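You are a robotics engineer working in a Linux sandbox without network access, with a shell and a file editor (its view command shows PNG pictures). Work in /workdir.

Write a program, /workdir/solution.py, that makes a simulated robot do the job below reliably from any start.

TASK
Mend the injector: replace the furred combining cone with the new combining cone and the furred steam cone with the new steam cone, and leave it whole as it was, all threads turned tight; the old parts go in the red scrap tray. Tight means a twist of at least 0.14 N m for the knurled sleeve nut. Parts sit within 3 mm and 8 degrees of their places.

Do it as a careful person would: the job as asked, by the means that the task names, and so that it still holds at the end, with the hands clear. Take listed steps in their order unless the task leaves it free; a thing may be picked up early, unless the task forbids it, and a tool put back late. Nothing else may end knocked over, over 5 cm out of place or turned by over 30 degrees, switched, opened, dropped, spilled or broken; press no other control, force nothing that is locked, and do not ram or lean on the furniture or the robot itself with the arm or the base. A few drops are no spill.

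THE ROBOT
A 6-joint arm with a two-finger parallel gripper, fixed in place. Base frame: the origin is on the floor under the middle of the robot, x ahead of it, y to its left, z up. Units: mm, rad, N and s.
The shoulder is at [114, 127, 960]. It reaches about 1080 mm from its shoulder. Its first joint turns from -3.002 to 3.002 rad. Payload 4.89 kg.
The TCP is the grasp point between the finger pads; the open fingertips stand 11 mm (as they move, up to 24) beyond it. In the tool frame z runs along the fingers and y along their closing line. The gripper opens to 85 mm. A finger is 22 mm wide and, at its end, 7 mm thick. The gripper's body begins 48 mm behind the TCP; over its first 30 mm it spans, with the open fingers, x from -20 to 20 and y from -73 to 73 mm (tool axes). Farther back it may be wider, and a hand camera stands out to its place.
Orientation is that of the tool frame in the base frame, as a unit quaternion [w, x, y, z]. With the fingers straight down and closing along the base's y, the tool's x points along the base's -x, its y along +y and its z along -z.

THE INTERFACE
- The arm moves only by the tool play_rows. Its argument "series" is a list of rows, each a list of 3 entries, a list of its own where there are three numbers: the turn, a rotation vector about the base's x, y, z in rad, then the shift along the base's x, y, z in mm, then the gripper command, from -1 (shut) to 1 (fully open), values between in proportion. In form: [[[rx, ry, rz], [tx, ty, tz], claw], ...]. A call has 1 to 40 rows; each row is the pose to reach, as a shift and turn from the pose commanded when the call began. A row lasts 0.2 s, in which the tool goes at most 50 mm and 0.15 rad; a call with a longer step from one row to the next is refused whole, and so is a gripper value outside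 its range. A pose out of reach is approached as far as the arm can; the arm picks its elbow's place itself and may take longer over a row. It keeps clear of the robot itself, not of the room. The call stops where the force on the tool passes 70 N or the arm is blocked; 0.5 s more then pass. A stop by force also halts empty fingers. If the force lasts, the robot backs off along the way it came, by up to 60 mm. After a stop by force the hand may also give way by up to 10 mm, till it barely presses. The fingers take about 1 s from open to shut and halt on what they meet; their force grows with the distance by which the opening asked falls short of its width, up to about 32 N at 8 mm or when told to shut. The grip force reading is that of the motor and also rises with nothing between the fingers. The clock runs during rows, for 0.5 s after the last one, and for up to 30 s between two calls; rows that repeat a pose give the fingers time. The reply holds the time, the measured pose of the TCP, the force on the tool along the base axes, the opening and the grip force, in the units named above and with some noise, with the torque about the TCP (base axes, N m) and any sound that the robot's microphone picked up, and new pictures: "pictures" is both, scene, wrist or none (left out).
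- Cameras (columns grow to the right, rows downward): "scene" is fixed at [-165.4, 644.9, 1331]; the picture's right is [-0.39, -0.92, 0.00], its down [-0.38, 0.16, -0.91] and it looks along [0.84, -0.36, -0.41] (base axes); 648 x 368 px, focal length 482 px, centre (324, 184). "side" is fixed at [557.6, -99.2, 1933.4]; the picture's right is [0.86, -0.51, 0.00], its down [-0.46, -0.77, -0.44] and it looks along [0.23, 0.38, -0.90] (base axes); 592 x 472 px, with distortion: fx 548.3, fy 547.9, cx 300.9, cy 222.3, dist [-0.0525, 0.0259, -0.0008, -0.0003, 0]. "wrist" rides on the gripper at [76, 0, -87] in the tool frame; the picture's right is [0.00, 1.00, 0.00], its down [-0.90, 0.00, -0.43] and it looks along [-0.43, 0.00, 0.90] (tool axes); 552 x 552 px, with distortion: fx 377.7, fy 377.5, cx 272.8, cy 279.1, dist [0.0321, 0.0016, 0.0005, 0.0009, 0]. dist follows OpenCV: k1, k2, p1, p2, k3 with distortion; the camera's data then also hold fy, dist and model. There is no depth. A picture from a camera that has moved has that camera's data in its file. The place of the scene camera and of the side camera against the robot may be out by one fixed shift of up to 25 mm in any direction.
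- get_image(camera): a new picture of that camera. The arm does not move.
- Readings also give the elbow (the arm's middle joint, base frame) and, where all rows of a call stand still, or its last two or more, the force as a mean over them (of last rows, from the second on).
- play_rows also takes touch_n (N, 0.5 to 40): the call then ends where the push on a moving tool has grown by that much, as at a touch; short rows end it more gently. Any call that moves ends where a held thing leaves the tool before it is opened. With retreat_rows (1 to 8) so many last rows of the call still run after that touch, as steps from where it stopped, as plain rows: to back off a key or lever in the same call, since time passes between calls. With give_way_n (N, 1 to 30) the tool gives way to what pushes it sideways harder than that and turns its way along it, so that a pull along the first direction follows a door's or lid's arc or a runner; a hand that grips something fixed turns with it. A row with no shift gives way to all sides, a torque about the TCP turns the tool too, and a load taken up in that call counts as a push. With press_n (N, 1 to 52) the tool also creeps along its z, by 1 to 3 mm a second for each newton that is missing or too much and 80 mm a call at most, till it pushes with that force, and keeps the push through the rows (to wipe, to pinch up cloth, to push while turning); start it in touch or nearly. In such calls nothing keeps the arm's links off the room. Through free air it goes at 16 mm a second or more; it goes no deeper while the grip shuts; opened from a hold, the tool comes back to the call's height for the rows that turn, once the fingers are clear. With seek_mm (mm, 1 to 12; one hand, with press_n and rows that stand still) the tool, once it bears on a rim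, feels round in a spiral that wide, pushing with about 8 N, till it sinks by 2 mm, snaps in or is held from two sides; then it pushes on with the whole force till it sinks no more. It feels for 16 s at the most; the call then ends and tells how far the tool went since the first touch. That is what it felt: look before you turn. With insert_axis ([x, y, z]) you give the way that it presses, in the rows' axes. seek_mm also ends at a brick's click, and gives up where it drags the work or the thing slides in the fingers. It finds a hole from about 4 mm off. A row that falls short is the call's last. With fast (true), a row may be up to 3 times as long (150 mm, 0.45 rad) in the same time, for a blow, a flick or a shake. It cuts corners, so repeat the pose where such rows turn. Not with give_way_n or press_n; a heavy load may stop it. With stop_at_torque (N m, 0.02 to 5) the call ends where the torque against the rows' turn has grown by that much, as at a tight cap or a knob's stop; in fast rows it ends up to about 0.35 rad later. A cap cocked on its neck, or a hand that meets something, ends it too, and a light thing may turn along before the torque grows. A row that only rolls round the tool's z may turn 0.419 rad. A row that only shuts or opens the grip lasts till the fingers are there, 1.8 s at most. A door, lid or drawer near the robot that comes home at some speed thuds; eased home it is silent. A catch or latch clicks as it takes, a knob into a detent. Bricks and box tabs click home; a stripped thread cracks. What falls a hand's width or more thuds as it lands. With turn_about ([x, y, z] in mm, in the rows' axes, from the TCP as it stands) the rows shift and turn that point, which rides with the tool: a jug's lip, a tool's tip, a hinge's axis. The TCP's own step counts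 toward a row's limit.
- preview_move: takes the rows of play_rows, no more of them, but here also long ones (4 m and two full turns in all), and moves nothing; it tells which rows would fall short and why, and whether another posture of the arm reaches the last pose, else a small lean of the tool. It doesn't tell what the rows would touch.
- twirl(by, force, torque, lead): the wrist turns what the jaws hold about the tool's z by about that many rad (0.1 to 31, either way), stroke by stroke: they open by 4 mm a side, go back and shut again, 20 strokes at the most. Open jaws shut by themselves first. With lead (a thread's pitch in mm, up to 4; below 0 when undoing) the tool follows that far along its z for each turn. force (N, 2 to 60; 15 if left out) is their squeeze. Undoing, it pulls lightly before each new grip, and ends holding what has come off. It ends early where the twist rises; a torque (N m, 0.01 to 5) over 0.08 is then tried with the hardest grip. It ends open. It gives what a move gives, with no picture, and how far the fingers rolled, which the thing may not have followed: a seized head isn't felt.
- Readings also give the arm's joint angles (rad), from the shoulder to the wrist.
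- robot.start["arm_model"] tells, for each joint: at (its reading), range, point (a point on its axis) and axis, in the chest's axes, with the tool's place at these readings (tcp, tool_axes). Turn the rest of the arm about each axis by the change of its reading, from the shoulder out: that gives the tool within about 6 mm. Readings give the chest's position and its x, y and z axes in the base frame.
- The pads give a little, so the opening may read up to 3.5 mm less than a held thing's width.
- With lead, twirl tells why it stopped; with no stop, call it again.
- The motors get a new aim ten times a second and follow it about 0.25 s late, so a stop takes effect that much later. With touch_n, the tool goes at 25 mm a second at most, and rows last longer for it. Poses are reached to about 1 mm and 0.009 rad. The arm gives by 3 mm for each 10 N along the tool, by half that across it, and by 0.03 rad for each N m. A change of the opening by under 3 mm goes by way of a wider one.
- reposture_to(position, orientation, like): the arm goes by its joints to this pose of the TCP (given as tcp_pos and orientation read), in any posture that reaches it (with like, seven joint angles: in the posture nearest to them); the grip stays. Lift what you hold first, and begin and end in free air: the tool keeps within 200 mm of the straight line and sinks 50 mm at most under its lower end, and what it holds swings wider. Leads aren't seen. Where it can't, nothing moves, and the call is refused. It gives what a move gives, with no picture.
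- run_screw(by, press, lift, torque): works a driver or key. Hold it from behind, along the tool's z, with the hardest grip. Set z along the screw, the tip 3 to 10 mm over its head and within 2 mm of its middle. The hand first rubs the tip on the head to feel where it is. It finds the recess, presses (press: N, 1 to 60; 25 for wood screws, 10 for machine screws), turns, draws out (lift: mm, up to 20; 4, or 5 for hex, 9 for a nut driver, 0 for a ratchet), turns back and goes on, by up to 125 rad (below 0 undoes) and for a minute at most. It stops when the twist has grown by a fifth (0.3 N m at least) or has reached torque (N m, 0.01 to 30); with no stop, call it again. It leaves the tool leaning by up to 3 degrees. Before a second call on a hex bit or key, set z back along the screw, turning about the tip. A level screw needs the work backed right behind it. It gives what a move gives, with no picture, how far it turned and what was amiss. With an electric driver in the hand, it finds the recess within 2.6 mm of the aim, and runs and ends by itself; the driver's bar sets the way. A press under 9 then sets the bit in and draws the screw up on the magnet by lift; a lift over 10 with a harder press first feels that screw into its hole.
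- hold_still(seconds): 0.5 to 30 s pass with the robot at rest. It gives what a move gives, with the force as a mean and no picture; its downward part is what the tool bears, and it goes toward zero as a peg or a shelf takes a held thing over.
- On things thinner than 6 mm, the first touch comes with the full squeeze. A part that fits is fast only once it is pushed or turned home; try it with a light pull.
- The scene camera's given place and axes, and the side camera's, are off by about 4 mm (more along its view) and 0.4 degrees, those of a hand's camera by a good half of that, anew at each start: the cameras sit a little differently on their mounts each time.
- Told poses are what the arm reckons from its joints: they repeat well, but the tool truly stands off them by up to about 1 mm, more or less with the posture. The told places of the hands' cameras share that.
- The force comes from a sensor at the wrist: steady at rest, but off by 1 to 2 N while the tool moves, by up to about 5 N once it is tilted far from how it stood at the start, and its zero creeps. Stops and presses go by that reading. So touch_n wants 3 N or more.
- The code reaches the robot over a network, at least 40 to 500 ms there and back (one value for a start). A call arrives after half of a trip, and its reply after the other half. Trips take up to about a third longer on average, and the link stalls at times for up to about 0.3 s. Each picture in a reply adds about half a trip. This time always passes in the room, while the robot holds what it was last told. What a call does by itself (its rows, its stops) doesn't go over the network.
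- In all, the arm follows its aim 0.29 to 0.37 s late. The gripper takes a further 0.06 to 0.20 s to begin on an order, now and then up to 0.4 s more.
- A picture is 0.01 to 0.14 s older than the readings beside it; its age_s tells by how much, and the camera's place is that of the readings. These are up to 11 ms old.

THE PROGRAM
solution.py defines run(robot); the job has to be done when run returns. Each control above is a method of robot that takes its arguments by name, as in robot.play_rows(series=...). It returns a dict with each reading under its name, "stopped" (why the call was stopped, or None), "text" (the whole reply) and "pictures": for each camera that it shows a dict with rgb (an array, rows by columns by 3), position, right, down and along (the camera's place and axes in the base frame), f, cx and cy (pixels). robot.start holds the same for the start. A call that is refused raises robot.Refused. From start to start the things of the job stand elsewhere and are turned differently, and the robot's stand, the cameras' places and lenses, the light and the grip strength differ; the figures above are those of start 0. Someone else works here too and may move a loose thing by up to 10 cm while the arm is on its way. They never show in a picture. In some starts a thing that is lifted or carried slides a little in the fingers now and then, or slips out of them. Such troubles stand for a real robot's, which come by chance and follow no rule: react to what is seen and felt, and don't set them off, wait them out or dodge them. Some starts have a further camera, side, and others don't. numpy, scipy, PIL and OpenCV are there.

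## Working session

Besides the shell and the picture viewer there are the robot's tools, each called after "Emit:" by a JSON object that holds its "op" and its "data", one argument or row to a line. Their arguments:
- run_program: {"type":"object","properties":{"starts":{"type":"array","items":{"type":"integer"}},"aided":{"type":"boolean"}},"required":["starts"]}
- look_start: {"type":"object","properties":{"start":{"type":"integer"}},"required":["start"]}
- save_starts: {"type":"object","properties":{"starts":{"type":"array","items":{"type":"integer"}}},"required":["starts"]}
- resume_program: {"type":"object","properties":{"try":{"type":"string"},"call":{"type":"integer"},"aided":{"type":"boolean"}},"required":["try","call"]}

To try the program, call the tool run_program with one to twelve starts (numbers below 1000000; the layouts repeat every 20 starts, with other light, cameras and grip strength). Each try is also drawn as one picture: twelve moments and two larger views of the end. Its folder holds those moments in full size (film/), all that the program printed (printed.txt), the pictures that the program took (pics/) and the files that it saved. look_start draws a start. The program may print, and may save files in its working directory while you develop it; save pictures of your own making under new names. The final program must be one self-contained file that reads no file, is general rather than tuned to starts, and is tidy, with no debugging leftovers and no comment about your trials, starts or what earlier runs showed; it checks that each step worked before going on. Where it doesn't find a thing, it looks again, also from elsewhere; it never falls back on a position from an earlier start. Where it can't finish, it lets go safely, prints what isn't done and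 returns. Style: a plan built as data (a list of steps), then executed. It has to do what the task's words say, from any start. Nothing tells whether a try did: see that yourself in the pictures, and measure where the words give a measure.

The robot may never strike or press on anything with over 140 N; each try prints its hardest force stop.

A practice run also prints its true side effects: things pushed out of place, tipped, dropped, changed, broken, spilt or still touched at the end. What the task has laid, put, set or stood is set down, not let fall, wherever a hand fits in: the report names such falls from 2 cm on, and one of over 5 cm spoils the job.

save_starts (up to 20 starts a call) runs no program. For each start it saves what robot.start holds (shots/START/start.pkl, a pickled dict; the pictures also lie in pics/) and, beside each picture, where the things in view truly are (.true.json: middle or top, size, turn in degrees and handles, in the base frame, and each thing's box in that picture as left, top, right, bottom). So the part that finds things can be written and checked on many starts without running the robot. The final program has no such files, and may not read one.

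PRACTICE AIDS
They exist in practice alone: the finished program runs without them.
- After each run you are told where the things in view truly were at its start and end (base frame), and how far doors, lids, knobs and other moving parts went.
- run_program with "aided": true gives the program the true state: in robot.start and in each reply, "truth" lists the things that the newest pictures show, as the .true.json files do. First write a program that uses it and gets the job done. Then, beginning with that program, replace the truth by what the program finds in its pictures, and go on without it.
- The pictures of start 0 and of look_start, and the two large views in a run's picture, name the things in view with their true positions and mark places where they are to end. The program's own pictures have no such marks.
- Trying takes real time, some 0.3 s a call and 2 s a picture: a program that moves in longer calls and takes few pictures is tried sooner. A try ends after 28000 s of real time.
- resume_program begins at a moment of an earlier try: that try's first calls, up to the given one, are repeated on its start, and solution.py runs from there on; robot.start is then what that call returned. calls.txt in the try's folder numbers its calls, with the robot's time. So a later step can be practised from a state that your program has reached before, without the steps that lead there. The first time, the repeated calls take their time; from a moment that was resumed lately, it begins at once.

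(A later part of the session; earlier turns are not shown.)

```bash
cd /workdir && cat build.sh && wc -l src/* && cat src/1_model.py src/2_*.py
```

```text
#!/bin/bash
cd /workdir; cat src/[1-7]*.py > solution.py
for x in "$@"; do cat $x.py >> solution.py; done
python3 -c "import ast;ast.parse(open('solution.py').read())" && wc -l solution.py
  258 src/1_model.py
  349 src/2_vision.py
  114 src/3_bench.py
  158 src/4_arm.py
  136 src/5_planner.py
  370 src/6_job.py
   40 src/7_plan.py
 1425 total
"""Mend the injector: swap both furred cones for the new ones and screw the sleeve nut tight again.

The job is the list PLAN at the end of this file. Everything is found with the wrist camera, which
is calibrated on the injector itself; heights are confirmed by touch. Lengths are in mm, angles in
rad. A part's pose is the middle of its head's face and its axis, from the head towards the tip.
"""
import itertools
from collections import namedtuple
from dataclasses import dataclass
from functools import cached_property, lru_cache

import cv2
import numpy as np
from scipy.optimize import least_squares
from scipy.spatial.transform import Rotation

UP = np.array([0.0, 0.0, 1.0])
Pose = namedtuple("Pose", "at axis")
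ToolPose = namedtuple("ToolPose", "tcp axes")


class Mishap(Exception):
    """Something did not go as planned; the step can be tried again after a fresh look."""


# ---------------------------------------------------------------- the things of the job

@dataclass(frozen=True)
class Shape:
    """A turned part. Profiles and rings are (depth below the head's face, radius)."""
    pieces: tuple       # convex stretches of the profile, the head first
    rings: tuple        # circular edges that show on the head's face
    seat: float         # height of the head's face over the bench when the part is home
    depths: tuple = ()  # how far the fingertips may reach down the upright head, best first
    sag: float = 0.0    # how steeply the axis points down when the part lies on its side

    @property
    def head(self):
        return self.pieces[0][-1][0]

    @property
    def radius(self):
        return self.pieces[0][-1][1]

    @property
    def length(self):
        return self.pieces[-1][-1][0]

    @property
    def jaws(self):
        """The opening at which the fingers pass by the head."""
        return 2 * self.radius + 8


SLEEVE = Shape(pieces=(((0, 11.3), (2.3, 13.5), (42, 13.6)),),
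               rings=((0, 11.3), (0, 3.0)), seat=112, depths=(32, 24, 16))
COMBINING = Shape(pieces=(((0, 7.0), (0.5, 7.5), (13, 7.5)), ((13, 5.2), (20, 5.2), (28, 3.3))),
                  rings=((0, 7.0), (0, 5.0), (1.2, 3.9)), seat=92, depths=(11, 9, 7), sag=0.26)
STEAM = Shape(pieces=(((0, 4.9), (1.2, 6.0), (15, 6.0)), ((15, 3.6), (22, 2.2))),
              rings=((0, 4.9), (0, 3.8), (1.4, 2.4), (1.2, 6.0)), seat=107, depths=(12, 9, 7))
MOUTH = Shape(pieces=(((0, 9.0), (9, 9.5)),), rings=((0, 9.0), (0, 6.4), (1.2, 5.3)), seat=79)

Part = namedtuple("Part", "name shape colour")
BODY = Part("injector body", MOUTH, "brass")
NUT = Part("sleeve nut", SLEEVE, "brass")
OLD_STEAM = Part("furred steam cone", STEAM, "furred")
OLD_COMBINING = Part("furred combining cone", COMBINING, "furred")
NEW_STEAM = Part("new steam cone", STEAM, "brass")
NEW_COMBINING = Part("new combining cone", COMBINING, "brass")
PARTS = (NUT, OLD_STEAM, OLD_COMBINING, NEW_STEAM, NEW_COMBINING)

Slab = namedtuple("Slab", "name colour length width height")
TRAY = Slab("scrap tray", "red", 150, 110, 28)
BASE = Slab("injector base", "blue", 110, 80, 23)
BOARD = Slab("cone board", "pale", 150, 90, 10)
TRAY_FLOOR = 4
BOARD_SOCKETS = ((0, 10, 21), (45, 11.5, 26))  # (place along the board, radius, height)
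PIPES = (84, 22, 62)                           # length, width and height of the injector's branches
COLUMN = (15, 120)                             # radius and height of the injector itself
TALL = 300                                     # height given to whatever is not recognised

STROKE = 4.4          # how far the hand turns the nut between two grips
THREAD_LEAD = 0.16    # mm that the nut travels for each rad
SCREWING_PUSH = 3     # mm by which the hand aims below the nut that it screws down
MOST_STROKES = 14
SNUG_TORQUE = 0.08    # N m at which quick turning gives way to slow tightening
TIGHT_TORQUE = 0.19   # N m; the job asks for 0.14 at least
TOUCH_FORCE = 4       # N
SEATING_FORCE = 8     # N
HOVER = 52            # height over a grip from which the hand comes straight down
FLOOR_GAP = 1.5       # between the fingertips and the surface on which a part lies
MOST_CANT = 0.9       # largest angle between fingers and cone at which it can still be fitted
LEAST_CLARITY = 0.07
LEAST_OVERLAP = 0.7
ATTEMPTS = 8


# ---------------------------------------------------------------- geometry

def unit(vector):
    return vector / np.linalg.norm(vector, axis=-1, keepdims=True)


def level(angle):
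    """Horizontal unit vector(s) with the given heading."""
    return np.stack([np.cos(angle), np.sin(angle), np.zeros_like(angle, dtype=float)], axis=-1)


def heading(vector):
    return np.arctan2(vector[..., 1], vector[..., 0])


def wrap(angle):
    return (angle + np.pi) % (2 * np.pi) - np.pi


def grid(*ranges):
    return np.array(list(itertools.product(*ranges)), dtype=float)


def tool_axes(yaw, lean=0.0):
    """Tool pointing down with its camera facing along yaw; lean swings the fingers that way."""
    yaw, lean = np.broadcast_arrays(np.asarray(yaw, float), np.asarray(lean, float))
    y = level(yaw + np.pi / 2)
    z = level(yaw) * np.sin(lean)[..., None] - UP * np.cos(lean)[..., None]
    return np.stack([np.cross(y, z), y, z], axis=-1)


def spokes(axis, count):
    """Unit vectors all round the axis (or axes), at right angles to it."""
    first = unit(np.cross(axis, [0.31, 0.89, 0.33]))
    second = np.cross(axis, first)
    angles = np.linspace(0, 2 * np.pi, count, endpoint=False)[:, None]
    return first[..., None, :] * np.cos(angles) + second[..., None, :] * np.sin(angles)


def outline(shape, pose):
    """Points on each convex piece of a part."""
    around = spokes(pose.axis, 16)
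    return [np.concatenate([pose.at + depth * pose.axis + radius * around for depth, radius in piece])
            for piece in shape.pieces]


def middle(shape, pose):
    return pose.at + pose.axis * shape.length / 2


def underside(shape, pose):
    return min(pose.at[2] + depth * pose.axis[2] - radius * np.hypot(pose.axis[0], pose.axis[1])
               for piece in shape.pieces for depth, radius in piece)


def resting(shape, centre, axis, floor):
    """Pose of a part that rests on a level surface with its middle over a given spot."""
    at = np.array([centre[0], centre[1], 0.0]) - axis * shape.length / 2
    return Pose(at + UP * (floor - underside(shape, Pose(at, axis))), axis)


def lying_axis(angle, sag):
    return level(angle) * np.cos(sag) - UP * np.sin(sag)


def reversed_pose(shape, pose):
    return Pose(pose.at + shape.length * pose.axis, -pose.axis)


def is_upright(pose):
    return pose.axis[2] < -0.8


def climb(score, start, steps, halvings):
    """Pattern search for the best of score, which rates a batch of parameter rows."""
    best, steps = np.array(start, float), np.array(steps, float)
    moves = np.vstack([np.eye(len(best))[steps > 0], -np.eye(len(best))[steps > 0]])
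    top = score(best[None])[0]
    for _ in range(halvings):
        for _ in range(8):
            trials = best + moves * steps
            scores = score(trials)
            if scores.max() <= top:
                break
            best, top = trials[scores.argmax()], scores.max()
        steps /= 2
    return best, top


# ---------------------------------------------------------------- the hand

PAD_HALF_WIDTH = 11
PAD_LENGTH = 38


def fingertip(opening):
    """How far the fingertips stand beyond the TCP; they swing on links as the hand shuts."""
    return np.sqrt(57.2 ** 2 - (opening / 2 - 5.5) ** 2) - 32.7


def hand_boxes(opening):
    """Boxes (lower corner, upper corner) in the tool frame that hold the fingers and their links."""
    half, tip = opening / 2, fingertip(opening)
    one_side = [((-11, half, tip - 7), (11, half + 7.5, tip)),
                ((-11, half, tip - PAD_LENGTH), (11, half + 13, tip - 7)),
                ((-20, half, tip - 54), (20, half + 32, tip - PAD_LENGTH)),
                ((-22, 0, -100), (22, 76, min(tip - 54, -40)))]
    return one_side + [((low[0], -high[1], low[2]), (high[0], -low[1], high[2])) for low, high in one_side]


@lru_cache(maxsize=None)
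def hand_points(*openings):
    """Points on the outside of the hand at these openings, dense on the fingers and padded farther back."""
    camera, plug = ((38, -24, -122), (105, 24, -76)), ((-61, -24, -124), (-33, 24, -74))
    pads = [box for opening in openings for box in hand_boxes(opening) if box[1][2] > -10]
    links = [box for box in hand_boxes(max(openings)) if box not in pads]
    points = [43 * spokes(UP, 14) - UP * back for back in (95, 130, 170, 210, 250, 290)]
    for boxes, spacing, faces in ((pads, 4, 2), (links + [camera, plug], 20, 1)):
        for low, high in boxes:
            lattice = grid(*[np.linspace(a, b, int(np.ceil((b - a) / spacing)) + 1) for a, b in zip(low, high)])
            points.append(lattice[(np.isclose(lattice, low) | np.isclose(lattice, high)).sum(axis=1) >= faces])
    return np.concatenate(points).astype(np.float32)


Hold = namedtuple("Hold", "at cant")  # a part in the hand: its face in the tool frame, its axis' angle to the fingers


def held_axis(cant):
    return np.stack([np.sin(cant), np.zeros_like(cant, dtype=float), np.cos(cant)], axis=-1)


def held_pose(tool, hold):
    return Pose(tool.tcp + tool.axes @ hold.at, tool.axes @ held_axis(hold.cant))


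def hold_of(tool, pose):
    at, axis = (pose.at - tool.tcp) @ tool.axes, pose.axis @ tool.axes
    return Hold(at * (1, 0, 1), np.arctan2(axis[0], axis[2]))


def axes_round(axis, closing, cant):
    """Tool axes with the fingers closing along one direction and canted to a part's axis."""
    across, cant = np.cross(closing, axis), np.asarray(cant)[..., None]
    z = axis * np.cos(cant) - across * np.sin(cant)
    return np.stack([np.cross(closing, z), np.broadcast_to(closing, z.shape), z], axis=-1)


def carrying(hold, pose, closing):
    """The tool pose(s) that bring a held part to a pose."""
    axes = axes_round(pose.axis, closing, hold.cant)
    return ToolPose(pose.at - axes @ hold.at, axes)


def shifted(tool, shift):
    return ToolPose(tool.tcp + shift, tool.axes)


def entry(batch, index):
    return type(batch)(*(field[index] for field in batch))


# ---------------------------------------------------------------- pictures

class Optics:
    """What is learnt about the wrist camera: its colour cast and the error (shift, turn) of its mount."""

    def __init__(self, picture):
        log = np.log(cv2.blur(picture["rgb"], (5, 5)).reshape(-1, 3) + 6.0)
        chroma = log - log[:, 1:2]
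        grey = np.abs(chroma).max(axis=1) < 0.2
        self.cast = np.median(chroma[grey & (log[:, 1] > np.percentile(log[grey, 1], 40))], axis=0)
        self.mount = np.zeros(6)


class View:
    """One undistorted, colour-balanced wrist picture."""

    def __init__(self, picture, tool, opening, optics):
        self.tool, self.opening, self.optics = tool, opening, optics
        self.lens = np.array([[picture["f"], 0, picture["cx"]],
                              [0, picture.get("fy", picture["f"]), picture["cy"]], [0, 0, 1]])
        self.told_position = np.array(picture["position"], float)
        self.told_axes = np.column_stack([picture["right"], picture["down"], picture["along"]])
        rgb = cv2.undistort(picture["rgb"], self.lens, np.array(picture.get("dist", [0] * 5), float))
        self.log = np.log(cv2.GaussianBlur(rgb.astype(np.float32), (0, 0), 0.6) + 6) - optics.cast.astype(np.float32)
        smooth = cv2.GaussianBlur(self.log, (0, 0), 0.6)
        self.bright = smooth[..., 1]
        self.yellowness = smooth[..., 1] - smooth[..., 2]
        self.redness = smooth[..., 0] - smooth[..., 1]
        self.place_camera()

    def place_camera(self):
        self.position = self.told_position + self.told_axes @ self.optics.mount[:3]
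        self.axes = self.told_axes @ Rotation.from_rotvec(self.optics.mount[3:]).as_matrix()

    def pixels(self, points):
        seen = (points - self.position) @ (self.axes @ self.lens.T)
        return seen[..., :2] / np.maximum(seen[..., 2:], 1.0)

    def mm_per_pixel(self, point):
        return max((point - self.position) @ self.axes[:, 2], 1.0) / self.lens[0, 0]

    def sample(self, image, points):
        flat = self.pixels(points).astype(np.float32).reshape(-1, 2)
        rows = np.resize(flat, (len(flat) // 1024 + 1, 1024, 2))
        values = cv2.remap(image, rows, None, cv2.INTER_LINEAR)
        return values.reshape(-1, *image.shape[2:])[:len(flat)].reshape(points.shape[:-1] + image.shape[2:])

    def flatten(self, image, area, height):
        """The image laid out on a level plane, on the cells of an Area."""
        cells = np.column_stack([[area.step, 0, 0], [0, area.step, 0],
                                 np.append(area.corner, height) - self.position])
        seen = self.lens @ self.axes.T @ cells
        return cv2.warpPerspective(image.astype(np.float32), seen, (area.size, area.size),
                                   flags=cv2.INTER_LINEAR | cv2.WARP_INVERSE_MAP)

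    def shows(self, point):
        return self.sample(self.free, point[None])[0] > 0.5

    @cached_property
    def free(self):
        """1 where the picture shows the room, 0 on its border and where the hand hides it."""
        mask = np.zeros(self.bright.shape, np.uint8)
        mask[8:-8, 8:-8] = 1
        for low, high in hand_boxes(self.opening):
            corners = grid(*zip(np.array(low) - 2.5, np.array(high) + 2.5))
            pixels = self.pixels(self.tool.tcp + corners @ self.tool.axes.T)
            cv2.fillConvexPoly(mask, cv2.convexHull(np.clip(pixels, -3000, 3000).astype(np.int32)), 0)
        return mask.astype(np.float32)

    def uncovered(self, things):
        """Like free, but also 0 on these things, given as (shape, pose)."""
        mask = self.free.copy()
        for shape, pose in things:
            pixels = np.clip(self.pixels(np.concatenate(outline(shape, pose))), -3000, 3000)
            hull = cv2.convexHull(pixels.astype(np.int32))
            cv2.polylines(cv2.fillConvexPoly(mask, hull, 0), [hull], True, 0, 5)
        return mask

    @cached_property
    def wood(self):
        warmth = self.yellowness + self.redness
        return (warmth > 0.075) & (self.yellowness > -0.04) & (self.redness > 0.04) & (self.redness < 0.4)

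    @cached_property
    def red(self):
        return (self.redness > 0.4) & (self.yellowness < 0.22)

    @cached_property
    def blue(self):
        return (self.yellowness < -0.22) & (self.redness < -0.18)

    @cached_property
    def pale(self):
        wood = self.wood & (self.yellowness < 0.4) & (self.free > 0)
        if wood.sum() < 500:
            return wood
        return wood & (self.bright > np.percentile(self.bright[wood], 30) + 0.55)

    @cached_property
    def brass(self):
        """0 to 1: how much yellower than the wood round it a pixel is, or whether it glints."""
        plain = (self.wood & (self.yellowness < 0.36)).astype(np.float32)
        share = cv2.blur(plain, (61, 61)) + 0.02
        background = (cv2.blur(self.yellowness * plain, (61, 61)) + 0.02 * 0.18) / share
        yellow = np.clip((self.yellowness - background - 0.08) / 0.26, 0, 1) * (self.redness < 0.7)
        glint = (self.bright > 5.45) & (self.redness < 0.04) & (self.yellowness > 0.08)
        return cv2.morphologyEx(np.maximum(yellow, glint).astype(np.float32), cv2.MORPH_CLOSE, disc(2))

    @cached_property
    def furred(self):
        """0 to 1: how well a pixel matches the grey-green of scale."""
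        grey = np.clip((0.03 - self.redness) / 0.06, 0, 1) * (self.redness > -0.3)
        return (grey * np.clip((self.yellowness + 0.2) / 0.1, 0, 1)).astype(np.float32)


class Area:
    """A square of cells on the bench; arrays over it are indexed [y, x]."""

    def __init__(self, centre, reach, step):
        self.step, self.size = step, int(2 * reach / step)
        self.corner = np.array(centre[:2], float) - reach

    def cells(self, points):
        return (np.asarray(points)[..., :2] - self.corner) / self.step

    def places(self, cells):
        return self.corner + np.asarray(cells) * self.step

    def look_up(self, values, points, *leading):
        cells = np.clip(np.rint(self.cells(points)), 0, self.size - 1).astype(int)
        return values[(*leading, cells[..., 1], cells[..., 0])]


def blobs(mask, least_area):
    contours, _ = cv2.findContours(mask.astype(np.uint8), cv2.RETR_EXTERNAL, cv2.CHAIN_APPROX_SIMPLE)
    return [contour for contour in contours if cv2.contourArea(contour) >= least_area]


def disc(radius):
    return cv2.getStructuringElement(cv2.MORPH_ELLIPSE, (2 * radius + 1, 2 * radius + 1))


# ---------------------------------------------------------------- finding slabs

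class Placed(namedtuple("Placed", "centre yaw")):
    """Where a slab stands: the middle of its foot and the heading of its long side."""

    def points(self, places):
        """Points of its foot, given by their places along and across it."""
        return self.centre + places @ level(self.yaw + np.array([0, np.pi / 2]))

    def rim(self, length, width):
        square = grid(*[np.linspace(-0.5, 0.5, 13)] * 2)
        return self.points(square[np.abs(square).max(axis=1) == 0.5] * (length, width))


def footprints(views, slab, area, bench):
    """Per cell: how many views show the slab's colour both at its foot and top, and how many could."""
    votes = np.zeros((2, area.size, area.size), np.float32)
    for view in views:
        solid = np.zeros(view.bright.shape, np.uint8)
        mask = cv2.morphologyEx(getattr(view, slab.colour).astype(np.uint8), cv2.MORPH_OPEN, disc(1))
        for contour in blobs(mask, 150):
            slab_sized = cv2.minEnclosingCircle(contour)[1] < 0.8 * slab.length * view.lens[0, 0] / (view.position[2] - bench)
            cv2.drawContours(solid, [cv2.convexHull(contour) if slab_sized else contour], -1, 1, cv2.FILLED)
        for count, image in zip(votes, (solid * view.free, view.free)):
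            count += np.minimum(*[view.flatten(image, area, bench + rise) for rise in (0, slab.height)])
    return votes


def find_slab(views, slab, area, bench):
    """Where a rectangle of the slab's colour and size stands, or None."""
    shown, seen = footprints(views, slab, area, bench)
    least = min(len(views), 2) - 0.5
    mask = ((shown > 0.6 * seen) & (shown > least)).astype(np.uint8)
    mask = cv2.morphologyEx(mask, cv2.MORPH_CLOSE, disc(int(6 / area.step)))
    found = []
    for contour in blobs(mask, 0.35 * slab.length * slab.width / area.step ** 2):
        cell, sides, degrees = cv2.minAreaRect(contour)
        placed = Placed(np.append(area.places(cell), bench), np.radians(degrees + 90 * (sides[1] > sides[0])))
        if area.look_up(seen > least, placed.rim(slab.length + 30, slab.width + 30)).mean() > 0.6:
            found.append((np.abs((np.sort(sides) + 1) * area.step - (slab.width, slab.length)).sum(), placed))
    misfit, placed = min(found, key=lambda fit: fit[0], default=(np.inf, None))
    return placed if misfit < 30 else None


def find_bench_height(views, area, heights):
    """The height at which two views agree best on a tray-sized red patch, or None."""
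    def agreement(height):
        if find_slab(views, TRAY, area, height) is None:
            return 0.0
        shown, seen = footprints(views, TRAY, area, height)
        return (shown > 1.5).sum() / ((shown > 0.5) & (seen > 1.5)).sum()

    agreements = [agreement(height) for height in heights]
    return heights[int(np.argmax(agreements))] if max(agreements) > 0.6 else None


# ---------------------------------------------------------------- finding parts

def edge_strength(view, at, axis, rings, near_side_only=False):
    """Mean strength (0 to 1) of the picture's edges on the rings, for a batch of poses."""
    around = spokes(axis, 32)
    gap = 0.9 * view.mm_per_pixel(at.mean(axis=0))
    weight = np.ones(around.shape[:-1])
    if near_side_only:
        towards = view.position - at
        towards = unit(towards - axis * (towards * axis).sum(axis=-1, keepdims=True))
        weight = np.clip((around * towards[:, None]).sum(axis=-1) - 0.4, 0, 1)
    total = 0.0
    for depth, radius in rings:
        centres = (at + depth * axis)[:, None]
        inner, outer = (view.sample(view.log, centres + (radius + side) * around) for side in (-gap, gap))
        step = np.linalg.norm(inner - outer, axis=-1)
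        total = total + (weight * step / (step + 0.3)).sum(axis=-1) / weight.sum(axis=-1)
    return total / len(rings)


def spot_rings(view, shape, guess, reach):
    """Middle of an upright part's face, sought at the height of guess, and how clear it stands out."""
    def strength(shifts):
        at = guess + np.pad(shifts, ((0, 0), (0, 1)))
        return edge_strength(view, at, -UP, shape.rings)

    step = 1.2 * view.mm_per_pixel(guess)
    line = np.arange(-reach, reach + step, step)
    shifts = grid(line, line)
    strengths = strength(shifts)
    shift, top = climb(strength, shifts[strengths.argmax()], (step / 2, step / 2), 4)
    return guess + np.append(shift, 0), top - np.median(strengths)


def triangulate(views, spots, height, doubt):
    """The point where the sight lines to the spots meet, near a height; and their worst miss."""
    rows, values = [UP[None] * 0.3 / doubt], [[height * 0.3 / doubt]]
    for view, spot in zip(views, spots):
        sight = unit(spot - view.position)
        rows.append(np.eye(3) - np.outer(sight, sight))
        values.append(rows[-1] @ spot)
    point = np.linalg.lstsq(np.vstack(rows), np.concatenate(values), rcond=None)[0]
    return point, max(np.linalg.norm(row @ point - value) for row, value in zip(rows[1:], values[1:]))


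def solve_mount(views, pixels, point, height_doubt):
    """Correct the camera's mount so that one point explains the pixels; gives the point and misfit."""
    mount = views[0].optics.mount

    def residuals(values):
        mount[:] = values[3:]
        errors = []
        for view, pixel in zip(views, pixels):
            view.place_camera()
            errors.append((view.pixels(values[:3]) - pixel) * view.mm_per_pixel(point) / 0.15)
        return np.concatenate(errors + [values[3:6] / 3, values[6:] / 0.005, [(values[2] - point[2]) / height_doubt]])

    best = least_squares(residuals, np.concatenate([point, mount]), x_scale=[1] * 6 + [0.005] * 3).x
    return best[:3], 0.15 * np.abs(residuals(best)[:2 * len(views)]).max()


class Silhouettes:
    """Compares a part's outline with the patches of its colour round one place in several views."""
    SIZE = 112

    def __init__(self, views, part, centre, others):
        self.shape, self.patches = part.shape, []
        for view in views:
            if not view.shows(centre):
                continue
            zoom = view.mm_per_pixel(centre) * self.SIZE / (2.4 * part.shape.length)
            offset = self.SIZE / 2 - zoom * view.pixels(centre)
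            warp = np.column_stack([zoom * np.eye(2), offset])
            trust = view.uncovered(others) * (1 - 0.6 * (view.blue | view.red))
            colour, weight = (cv2.warpAffine(image.astype(np.float32), warp, (self.SIZE, self.SIZE))
                              for image in (getattr(view, part.colour), trust))
            self.patches.append((view, zoom, offset, colour, weight, (2 * colour - 1) * weight))

    def masks(self, pose):
        pieces = outline(self.shape, pose)
        for view, zoom, offset, *_ in self.patches:
            mask = np.zeros((self.SIZE, self.SIZE), np.uint8)
            for piece in pieces:
                pixels = (16 * (view.pixels(piece) * zoom + offset)).astype(np.int32)
                cv2.fillConvexPoly(mask, cv2.convexHull(pixels), 1, shift=4)
            yield mask

    def pose(self, placing):
        """The pose for a placing: where the part's middle is, what it rests on, its heading and its sag."""
        x, y, floor, angle, sag = placing
        return resting(self.shape, (x, y), lying_axis(angle, sag), floor)

    def gains(self, placings):
        return np.array([sum(float((mask * patch[-1]).sum()) for mask, patch in zip(self.masks(self.pose(placing)), self.patches))
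                         for placing in placings])

    def improve(self, placings, steps, halvings):
        return np.array([climb(self.gains, placing, steps, halvings)[0] for placing in placings])

    def overlap(self, pose):
        """Share of the outline and of the colour round it that coincide, in the better views."""
        shares = []
        for mask, (*_, colour, weight, _) in zip(self.masks(pose), self.patches):
            near = cv2.dilate(mask, disc(12))
            shares.append((mask * colour * weight).sum() / (np.maximum(mask, near * colour) * weight + 1e-6).sum())
        return float(np.mean(sorted(shares)[len(shares) // 3:]))


def fit_part(views, part, centre, floors, others):
    """Best pose of a part near centre, standing on either end, lying or else leaning; and its overlap."""
    shape, silhouettes = part.shape, Silhouettes(views, part, centre, others)
    if len(silhouettes.patches) < min(len(views), 2):
        return None, 0.0
    fits = []
    for sag, floor in itertools.product({np.pi / 2, -np.pi / 2, 0.0, shape.sag}, floors):
        placings = silhouettes.improve([(*centre[:2], floor, 0, sag)], (4, 4, 0, 0, 0), 1)
        turning = 0.2 * (abs(sag) < 1)
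        if turning:
            both_ways = placings + np.arange(0, 2 * np.pi, np.pi / 8).reshape(2, -1, 1) * (0, 0, 0, 1, 0)
            placings = both_ways[:, sum(map(silhouettes.gains, both_ways)).argmax()]
        fits += list(silhouettes.improve(placings, (2, 2, 0, turning, 0), 4))
    at_rest = fits[silhouettes.gains(fits).argmax()]
    leaning = silhouettes.improve([at_rest], (2, 2, 2, 0.2, 0.2), 4)[0]
    doubts = (0.0, 0.07 if leaning[2] > min(floors) - 2 else 1.0)
    poses = map(silhouettes.pose, (at_rest, leaning))
    return max(((pose, silhouettes.overlap(pose) - doubt) for pose, doubt in zip(poses, doubts)), key=lambda fit: fit[1])


def colour_spots(views, colour, bench, others):
    """Points at which several views agree on a small patch of the colour, the clearest first."""
    sights = []
    for index, view in enumerate(views):
        mask = (getattr(view, colour) * view.uncovered(others) > 0.5).astype(np.uint8)
        mask = cv2.morphologyEx(mask, cv2.MORPH_CLOSE, disc(2))
        for pixel, radius in map(cv2.minEnclosingCircle, blobs(cv2.morphologyEx(mask, cv2.MORPH_OPEN, disc(1)), 20)):
            if radius < 36:
                sights.append((index, view.position, unit(view.axes @ np.linalg.solve(view.lens, (*pixel, 1)))))
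    if not sights:
        return []
    owners, eyes, rays = map(np.array, zip(*sights))
    heights = bench + np.arange(6, 150, 4)[:, None]
    points = (eyes + rays * ((heights - eyes[:, 2]) / rays[:, 2])[..., None]).reshape(-1, 3)
    agreement = np.clip(1 - np.linalg.norm(np.cross(points[:, None] - eyes, rays), axis=-1) / 9, 0, 1)
    spots = []
    while True:
        support = sum(agreement[:, owners == index].max(axis=1) for index in set(owners))
        if support.max() < 1.4:
            return spots
        spots.append(points[support.argmax()])
        agreement[:, agreement[support.argmax()] > 0] = 0
```

```bash
cd /workdir && cat src/3_*.py
```

```text
# ---------------------------------------------------------------- the map of the bench

Post = namedtuple("Post", "top radius")  # an upright cylinder; top is the middle of its upper end


class Bench:
    """What stands where, from a survey: level prisms for large things and posts for small ones."""
    HEIGHT_WEIGHT = 3  # heights are known better than outlines, so a gap above a thing counts more

    def __init__(self, views, centre, height):
        self.views, self.height, self.area = views, height, Area(centre, 480, 1.5)
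        self.slabs = {slab: find_slab(views, slab, self.area, height) for slab in (TRAY, BASE, BOARD)}
        for slab in (TRAY, BASE):
            if self.slabs[slab] is None:
                raise Mishap(f"the {slab.name} is not in view")
        self.map_prisms()
        self.sockets = self.find_sockets()
        self.loose = [Post(spot + UP * 18, 10) for colour in ("brass", "furred") for spot in self.spots(colour)]

    def spots(self, colour, others=()):
        """Where small things of this colour lie about, apart from those already known."""
        return [spot for spot in colour_spots(self.views, colour, self.height, others)
                if spot[2] < self.height + 48 and self.area.look_up(self.searchable, spot)]

    def rectangle(self, slab, length, width):
        mask = np.zeros((self.area.size,) * 2, np.uint8)
        if self.slabs[slab] is not None:
            corners = self.slabs[slab].rim(length, width)
            cv2.fillConvexPoly(mask, cv2.convexHull((16 * self.area.cells(corners)).astype(np.int32)), 1, shift=4)
        return mask > 0

    def distance_to(self, mask):
        return np.minimum(cv2.distanceTransform((~mask).astype(np.uint8), cv2.DIST_L2, 5), 1000) * self.area.step

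    def large_patches(self, mask, radius):
        """Those patches of the mask that are somewhere as wide as a disc of this radius."""
        mask = cv2.morphologyEx(mask.astype(np.uint8), cv2.MORPH_OPEN, disc(2))
        _, labels = cv2.connectedComponents(mask)
        return np.isin(labels, np.unique(labels[self.distance_to(mask == 0) > radius]))

    def depth_behind_edge(self, wood):
        """Per cell: how far it lies behind the bench's straight front edge."""
        places = self.area.places(np.moveaxis(np.indices(wood.shape)[::-1], 0, -1))
        normals = level(heading(self.slabs[BASE].centre) + np.arange(-0.9, 0.9, 0.015))[:, :2]
        edges, inner = np.percentile(places[wood][::17] @ normals.T, (0.5, 8), axis=0)
        best = np.argmin(inner - edges)
        return places @ normals[best] - edges[best]

    def map_prisms(self):
        seen = sum(view.flatten(view.free, self.area, self.height) for view in self.views)
        wood = sum(view.flatten(view.free * view.wood, self.area, self.height) for view in self.views)
        plain = self.large_patches((wood > 0.6 * seen) & (seen > 0.9), 20)
        self.depth = depth = self.depth_behind_edge(plain)
        tray, base, board = (self.rectangle(slab, slab.length, slab.width) for slab in (TRAY, BASE, BOARD))
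        inside = self.rectangle(TRAY, TRAY.length - 14, TRAY.width - 14)
        pipes = self.rectangle(BASE, *PIPES[:2])
        off_slabs = self.distance_to(tray | base | board) > 12
        strange = self.large_patches((wood < 0.7) & (depth > 5) & off_slabs, 15)
        _, regions = cv2.connectedComponents((~strange).astype(np.uint8))
        tall = regions != self.area.look_up(regions, self.slabs[BASE].centre)
        prisms = ((TRAY_FLOOR, tray), (TRAY.height, tray & ~inside), (BASE.height, base),
                  (PIPES[2], pipes), (BOARD.height, board), (TALL, tall))
        self.rises = np.array([rise for rise, _ in prisms], np.float32)
        self.distances = np.stack([self.distance_to(mask) - self.distance_to(~mask) for _, mask in prisms], axis=-1)
        self.spare = np.minimum(self.distance_to(~plain), np.minimum(depth, self.distances.min(axis=-1)))
        self.searchable = (depth > -5) & ~tall & ~pipes

    def find_sockets(self):
        """The board's sockets; of its two ways round, the one that puts them on dark holes."""
        board = self.slabs[BOARD]
        if board is None:
            return []
        ways = [[Post(board.centre + way * along * level(board.yaw) + UP * rise, radius)
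                 for along, radius, rise in BOARD_SOCKETS] for way in (1, -1)]
        views = [view for view in self.views if all(view.shows(posts[-1].top) for posts in ways)]
        return min(ways, key=lambda posts: sum(view.sample(view.bright, posts[-1].top + 2 * spokes(UP, 8)).mean()
                                               for view in views))

    def floors(self, spot):
        """Heights of the level surfaces on which something at this spot may rest."""
        gaps = self.area.look_up(self.distances, spot)
        rises = [rise for rise, gap in zip(self.rises, gaps) if gap < 8 and rise < TRAY.height]
        return self.height + np.array(rises + ([0] if gaps[:-1].min() > -8 else []), float)

    def in_tray(self, point):
        return self.area.look_up(self.distances, point)[0] < 0

    def bare_radius(self, places):
        """How far the bench is bare round each place."""
        return np.min([self.area.look_up(self.spare, places)]
                      + [np.hypot(*(places - post.top)[:, :2].T) - post.radius for post in self.loose], axis=0)

    def forget_loose(self, point, radius):
        self.loose = [post for post in self.loose if np.hypot(*(post.top - point)[:2]) > radius]

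    def clearance(self, points, target=None):
        """Distance of each point from all that stands here, bar the posts at the target."""
        rise = self.HEIGHT_WEIGHT * (points[..., 2] - self.height)
        over = rise[..., None] - self.HEIGHT_WEIGHT * self.rises
        least = np.minimum(rise, np.maximum(self.area.look_up(self.distances, points), over).min(axis=-1))
        column = Post(self.slabs[BASE].centre + UP * COLUMN[1], COLUMN[0])
        for top, radius in self.sockets + self.loose + [column]:
            if target is None or np.hypot(*(top - target)[:2]) > radius - 3:
                beside = np.hypot(points[..., 0] - top[0], points[..., 1] - top[1]) - radius
                least = np.minimum(least, np.maximum(beside, self.HEIGHT_WEIGHT * (points[..., 2] - top[2])))
        return least

    def tray_stands_still(self, view):
        """Whether the view shows the tray's red all round its rim, where the survey had it."""
        rim = self.slabs[TRAY].rim(TRAY.length - 14, TRAY.width - 14) + UP * TRAY.height
        shown = view.sample(view.free, rim) > 0.5
        return shown.mean() > 0.4 and view.sample(view.red.astype(np.float32), rim)[shown].mean() > 0.88
```

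```bash
cd /workdir && cat src/4_*.py src/5_*.py
```

```text
# ---------------------------------------------------------------- the arm

Posture = namedtuple("Posture", "slack turn roll joints")
Load = namedtuple("Load", "part hold")


class Reach:
    """The arm's kinematics in closed form, with its sizes taken from the robot's own model."""
    NEAREST = 270  # with the forearm's end any nearer, the elbow swings back into the robot's body

    def __init__(self, start):
        model = start["arm_model"]
        points, axes = np.array(model["point"]), np.array(model["axis"])
        base, shoulder, _, elbow, forearm, wrist, flange = points
        self.origin = np.array(start["chest position"]) + base @ np.array(start["chest axes"])
        self.length = sum(np.linalg.norm(np.cross(link, axes[1])) for link in (elbow - shoulder, forearm - elbow))
        self.offset = (wrist - base) @ axes[1]
        self.link = abs((flange - wrist) @ axes[5])
        self.hand = (np.array(model["tcp"]) - wrist) @ axes[6]
        self.roll_limit = model["range"][6][1]

    def posture(self, tool):
        """Reach to spare, first and last joint angle, and the places of the three wrist joints."""
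        x, z = tool.axes[..., 0], tool.axes[..., 2]
        wrist = tool.tcp - self.hand * z - self.origin
        radius = np.maximum(np.hypot(wrist[..., 0], wrist[..., 1]), self.offset)
        turn = heading(wrist) - np.arcsin(self.offset / radius)
        side = level(turn + np.pi / 2)
        inward = unit(np.cross(side, z))
        forearm = wrist + self.link * inward - self.offset * side
        roll = np.arctan2((np.cross(inward, x) * z).sum(axis=-1), (inward * x).sum(axis=-1))
        joints = self.origin + np.stack([wrist, wrist + self.link * inward, forearm], axis=-2)
        slack = np.minimum(self.length - np.linalg.norm(forearm, axis=-1),
                           np.linalg.norm(forearm[..., :2], axis=-1) - self.NEAREST)
        return Posture(slack, turn, roll, joints)

    def above(self, tool, rise):
        """The pose raised by rise, or by as much as the arm can reach."""
        while rise > 0 and self.posture(shifted(tool, UP * rise)).slack < 3:
            rise -= 2
        return shifted(tool, UP * rise)

    def blendable(self, tool):
        """A pose as place, tilt and yaw; the yaw is wound so that the wrist stays in its range."""
        swing = np.cross(-UP, tool.axes[:, 2])
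        tilt = swing / np.sinc(np.arccos(np.clip(-tool.axes[2, 2], -1, 1)) / np.pi)
        yaw = heading(Rotation.from_rotvec(-tilt).apply(tool.axes[:, 1])) - np.pi / 2
        posture = self.posture(tool)
        wound = posture.turn - posture.roll
        return np.array([*tool.tcp, *tilt[:2], wound + wrap(yaw - wound)])


def path_through(corners):
    """Tool poses, one row of motion apart, through blendable poses; it lingers at each corner."""
    states = []
    for start, end in zip(corners, corners[1:]):
        change = end - start
        rows = int(np.ceil(max(np.linalg.norm(change[:3]) / 36, (np.hypot(*change[3:5]) + abs(change[5])) / 0.135)))
        if rows:
            states += list(np.linspace(start, end, rows + 1)[1:]) + [end]
    states = np.array(states or corners[-1:])
    tilts = Rotation.from_rotvec(np.pad(states[:, 3:5], ((0, 0), (0, 1)))).as_matrix()
    return ToolPose(states[:, :3], tilts @ tool_axes(states[:, 5]))


class Arm:
    """The robot's controls, the newest readings and what the hand holds."""
    STILL = (np.zeros(3), np.zeros(3))
    GIVE = 0.3  # mm for each N along the tool

    def __init__(self, robot):
        self.robot, self.reading = robot, robot.start
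        self.claw, self.load = 1.0, None
        self.aim = self.tool.tcp  # where the TCP was last told to be; friction and loads keep it a little off that

    @property
    def tool(self):
        w, x, y, z = self.reading["orientation"]
        return ToolPose(np.array(self.reading["tcp_pos"], float), Rotation.from_quat([x, y, z, w]).as_matrix())

    @property
    def opening(self):
        return self.reading["gripper_width"]

    def command(self, control, **arguments):
        """Make one call; gives why it stopped early, or None."""
        try:
            self.reading = getattr(self.robot, control)(**arguments)
        except self.robot.Refused as refusal:
            raise Mishap(f"a move was refused ({refusal})") from refusal
        return self.reading["stopped"]

    def play(self, rows, **options):
        series = [[np.asarray(turn).tolist(), np.asarray(shift).tolist(), self.claw] for turn, shift in rows]
        stopped = self.command("play_rows", series=series, **options)
        self.aim = self.tool.tcp if stopped else self.aim + series[-1][1]
        if self.load and stopped:
            self.command("hold_still", seconds=0.6)
        if self.load and not self.spans(self.load.part, 4):
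            part = self.load.part
            self.set_opening(part.shape.jaws)
            raise Mishap(f"the {part.name} slipped out of the fingers")
        return stopped

    def spans(self, part, tolerance):
        return abs(self.opening - 2 * part.shape.radius) < tolerance

    def follow(self, path):
        while len(path.tcp):
            start = self.tool
            turns = Rotation.from_matrix(path.axes[:40] @ start.axes.T).as_rotvec()
            count = np.append(np.linalg.norm(turns, axis=1) > 2.8, True).argmax()
            if stopped := self.play(zip(turns[:count], path.tcp[:count] - start.tcp)):
                raise Mishap(f"a move was stopped ({stopped})")
            if np.linalg.norm(self.tool.tcp - path.tcp[count - 1]) > 8:
                raise Mishap("the arm fell short of its goal")
            path = entry(path, slice(count, None))

    def slide_to(self, goal, step, **options):
        """Line up with the goal, then go straight up or down to it; gives why it stopped, or None."""
        start = self.tool
        turn, shift = Rotation.from_matrix(goal.axes @ start.axes.T).as_rotvec(), goal.tcp - start.tcp
        count = int(np.clip(np.ceil(abs(shift[2]) / step), 1, 38))
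        return self.play([(turn, shift * (1, 1, share)) for share in np.linspace(0, 1, count + 1)], **options)

    def feel_to(self, goal, step):
        """Go down to the goal unless something is touched; tells whether it was."""
        return self.slide_to(goal, step, touch_n=TOUCH_FORCE) is not None

    def press(self, force, **options):
        self.play([self.STILL] * 6, press_n=force, insert_axis=[0, 0, -1], **options)
        self.aim = np.append(self.aim[:2], self.tool.tcp[2] - force * self.GIVE)

    def set_opening(self, opening):
        self.load, claw = None, float(np.clip(opening / 42.5 - 1, -1, 1))
        if claw != self.claw:
            self.claw = claw
            self.play([self.STILL])

    def roll(self, start, angle, rise, rows, **options):
        """Aim at a start, then turn the hand about the upright while it rises; gives why it stopped, or None."""
        return self.play([(UP * angle * share, start + UP * rise * share - self.aim)
                          for share in np.linspace(0, 1, rows)], **options)

    def gives_to_pull(self):
        """Pull lightly upwards; the hand stays up only if what it holds comes along."""
        before = self.tool.tcp[2]
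        self.play([(np.zeros(3), UP * rise) for rise in (1.2, 2.4, 3.6)])
        if self.tool.tcp[2] > before + 2:
            return True
        self.play([(np.zeros(3), -UP * 3.6)])
        return False

    def picture(self):
        self.play([self.STILL], pictures="wrist")
        return self.reading["pictures"]["wrist"]


# ---------------------------------------------------------------- choosing poses and ways

ALL_ROUND = np.arange(0, 2 * np.pi, np.pi / 12)
STEEPEST_LEAN = 0.8
WRIST_SHELL = 62 * np.vstack([spokes(UP, 8), 0.7 * (spokes(UP, 8) - UP), -UP])


def rotated(axes, vectors):
    return np.einsum("...ij,...j->...i", axes, vectors)


class Planner:
    """Rates candidate tool poses by the room they leave and picks the best."""

    def __init__(self, reach, bench, eye):
        self.reach, self.bench, self.eye = reach, bench, eye

    def room(self, tools, openings, target=None, headroom=0):
        """Per pose: the least margin to the things about, to full stretch and to the wrist's stop."""
        hand = hand_points(*map(round, openings))
        posture = self.reach.posture(tools)
        shells = (posture.joints[:, :, None] + WRIST_SHELL).reshape(len(tools.tcp), -1, 3)
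        padding = np.append(hand[:, 2] < -15, np.ones(shells.shape[1])).astype(np.float32)
        clearances = []
        for first in range(0, len(shells), 200):
            (tcp, axes), shell = entry(tools, slice(first, first + 200)), shells[first:first + 200]
            points = np.concatenate([tcp[:, None] + hand @ axes.transpose(0, 2, 1), shell], axis=1, dtype=np.float32)
            points[..., 2] -= 7 * padding
            clearances.append((self.bench.clearance(points, target) - 3 * padding).min(axis=1))
        slack = self.reach.posture(shifted(tools, UP * headroom)).slack
        return np.min([np.concatenate(clearances), slack - 5,
                       100 * (self.reach.roll_limit - 0.1 - np.abs(posture.roll))], axis=0)

    def ease(self, tools, room):
        """A mild liking for ample room and an unwound wrist."""
        return 0.03 * np.minimum(room, 30) - 0.25 * np.abs(self.reach.posture(tools).roll)

    def route(self, start, goal, opening, loaded):
        """The shortest of a few ways up, round and down again that keeps clear; a load stays over the bench."""
        ends = np.array([self.reach.blendable(start), self.reach.blendable(goal)])
        injector = self.bench.slabs[BASE].centre
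        open_air = injector - 200 * level(heading(injector))

        def cost(path):
            tightness = np.maximum(18 - self.room(shifted(path, -UP * 22), (opening,), headroom=22), 0)
            overhang = np.maximum(60 - self.bench.area.look_up(self.bench.depth, path.tcp), 0)
            return len(path.tcp) + 0.02 * (tightness ** 2).sum() + 0.03 * loaded * overhang.sum()

        paths = []
        for pull, rise in itertools.product((0, 0.3, 0.7), (0, 130, 180, 240, 340)):
            raised = ends.copy()
            raised[:, 2] = np.maximum(raised[:, 2], self.bench.height + rise)
            pulled = raised.copy()
            pulled[:, :2] += pull * (open_air[:2] - raised[:, :2])
            paths += [path_through([ends[0], raised[0], *pulled, raised[1], ends[1]])]
            paths += [path_through([ends[0], *pulled, ends[1]])] if pull else []
        return min(paths, key=cost)

    def vantages(self, target, opening, count, distances=(75, 120)):
        """Poses from which the camera sees the target unhindered, from differing sides."""
        yaw, lean, *offset = grid(ALL_ROUND[::2], (0, 0.3, -0.3, 0.55, -0.55), (30, 75), (0, 50, -50), distances).T
        axes = tool_axes(yaw, lean)
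        tools = ToolPose(target - rotated(axes, np.transpose(offset)), axes)
        sights = tools.tcp + axes @ self.eye - target
        lines = target + unit(sights)[:, None] * np.arange(12, 150, 6)[:, None]
        room = self.room(shifted(tools, -UP * 22), (opening,), headroom=22)
        merit = (np.minimum(room, 18) / 4 + np.minimum(self.bench.clearance(lines, target).min(axis=1), 14) / 6
                 - np.linalg.norm(sights, axis=1) / 100 - np.abs(lean) + self.ease(tools, room))
        for _ in range(count):
            best = merit.argmax()
            yield entry(tools, best)
            merit -= 3 * np.maximum(1 - np.linalg.norm(unit(sights) - unit(sights[best]), axis=1) / 0.75, 0)

    def grasp(self, shape, pose, most_cant):
        """The best way to grip a part's head from above, if possible with a small enough cant."""
        tip = fingertip(2 * shape.radius)
        if is_upright(pose):
            yaw, lean, depth, aside = grid(ALL_ROUND, (0, 0.17, -0.17, 0.35, -0.35, 0.55, -0.55),
                                           shape.depths, (0, 6, -6)).T
            points, off_centre = pose.at + depth[:, None] * pose.axis, np.abs(aside)
        else:
            yaws = ALL_ROUND if pose.axis[2] > 0.8 else heading(pose.axis) + np.array([0, np.pi])
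            yaw, lean, depth = grid(yaws, STEEPEST_LEAN * np.linspace(-1, 1, 9), shape.head * np.array([0.35, 0.5, 0.75, 1])).T
            aside, off_centre = PAD_HALF_WIDTH * np.sign(lean.round(3)), 0
            points = pose.at + depth[:, None] * pose.axis
            points[:, 2] = np.maximum(underside(shape, pose) + FLOOR_GAP, points[:, 2] - 9)
        axes = tool_axes(yaw, lean)
        tools = ToolPose(points - axes[..., 0] * aside[:, None] - axes[..., 2] * tip, axes)
        head = (pose.at + np.linspace(0, shape.head, 30)[:, None] * pose.axis - tools.tcp[:, None]) @ axes
        gripped = (np.abs(head[..., 0]) < PAD_HALF_WIDTH) & (np.abs(head[..., 2] - tip + PAD_LENGTH / 2) < PAD_LENGTH / 2)
        cant = np.arccos(np.clip(axes[..., 2] @ pose.axis, -1, 1))
        room = self.room(tools, (2 * shape.radius, shape.jaws), middle(shape, pose), HOVER)
        merit = (np.minimum(room, 4.5) + 4 * np.minimum(gripped.mean(axis=1), 0.75) - 0.1 * off_centre
                 - 1.5 * cant - 0.5 * (cant > 0.05) - 3 * (cant > most_cant) + self.ease(tools, room))
        if room[merit.argmax()] < -6:
            raise Mishap("there is no room for the fingers")
        return entry(tools, merit.argmax())

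    def upright(self, hold, at, opening, sweep=0.0):
        """The best pose that stands what is held at a place, with room to turn it by sweep."""
        yaw, turned = grid(ALL_ROUND, np.linspace(0, sweep, 9 if sweep else 1)).T
        tools = carrying(hold, Pose(at, -UP), level(yaw + turned))
        room = self.room(tools, (opening,), at, HOVER / 2)
        merit = (np.minimum(room, 6) + self.ease(tools, room)).reshape(len(ALL_ROUND), -1).min(axis=1)
        return entry(tools, np.flatnonzero(turned == 0)[merit.argmax()])

    def spare_spots(self, count):
        """Points on the bare bench, near the injector and within easy reach, with much room round them."""
        near = self.bench.slabs[BASE].centre
        places = near + grid(*[np.arange(-300, 301, 8)] * 2, [0])
        slack = self.reach.posture(ToolPose(places + UP * (SLEEVE.length + HOVER), tool_axes(heading(places)))).slack
        merit = (np.minimum(self.bench.bare_radius(places), 42) + 3 * np.minimum(slack - 10, 0)
                 + np.minimum(self.bench.area.look_up(self.bench.depth, places), 100) / 6
                 - np.linalg.norm(places - near, axis=1) / 20)
        for _ in range(count):
            best = places[merit.argmax()]
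            yield best
            merit[np.linalg.norm(places - best, axis=1) < 32] = -np.inf

    def placement(self, shape, hold, spots):
        """The best tool pose to set what is held on one of the spots: standing, else lying handily."""
        options = []
        for (rank, spot), angle in itertools.product(enumerate(spots), ALL_ROUND):
            closing = level(angle + np.pi / 2)
            for axis, next_axes in ((-UP, tool_axes(angle)), (level(angle), tool_axes(angle + np.pi, -STEEPEST_LEAN)),
                                    (-level(angle), tool_axes(angle, -STEEPEST_LEAN)), (UP, tool_axes(angle, -STEEPEST_LEAN))):
                tool = carrying(hold, resting(shape, spot, axis, spot[2]), closing)
                if -tool.axes[2, 2] > np.cos(MOST_CANT):
                    options.append((*tool, spot + UP * 16 - 24 * next_axes[:, 2], next_axes, -3 * axis[2] - 0.1 * rank))
        tcp, axes, next_tcp, next_axes, liking = map(np.array, zip(*options))
        tools = ToolPose(tcp, axes)
        room = self.room(tools, (2 * shape.radius, shape.jaws), headroom=HOVER)
        next_room = self.room(ToolPose(next_tcp, next_axes), (shape.jaws,), headroom=HOVER)
        merit = 2 * np.minimum(room, 4) + np.clip(next_room, -10, 20) / 3 + liking + self.ease(tools, room)
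        return entry(tools, merit.argmax())
```

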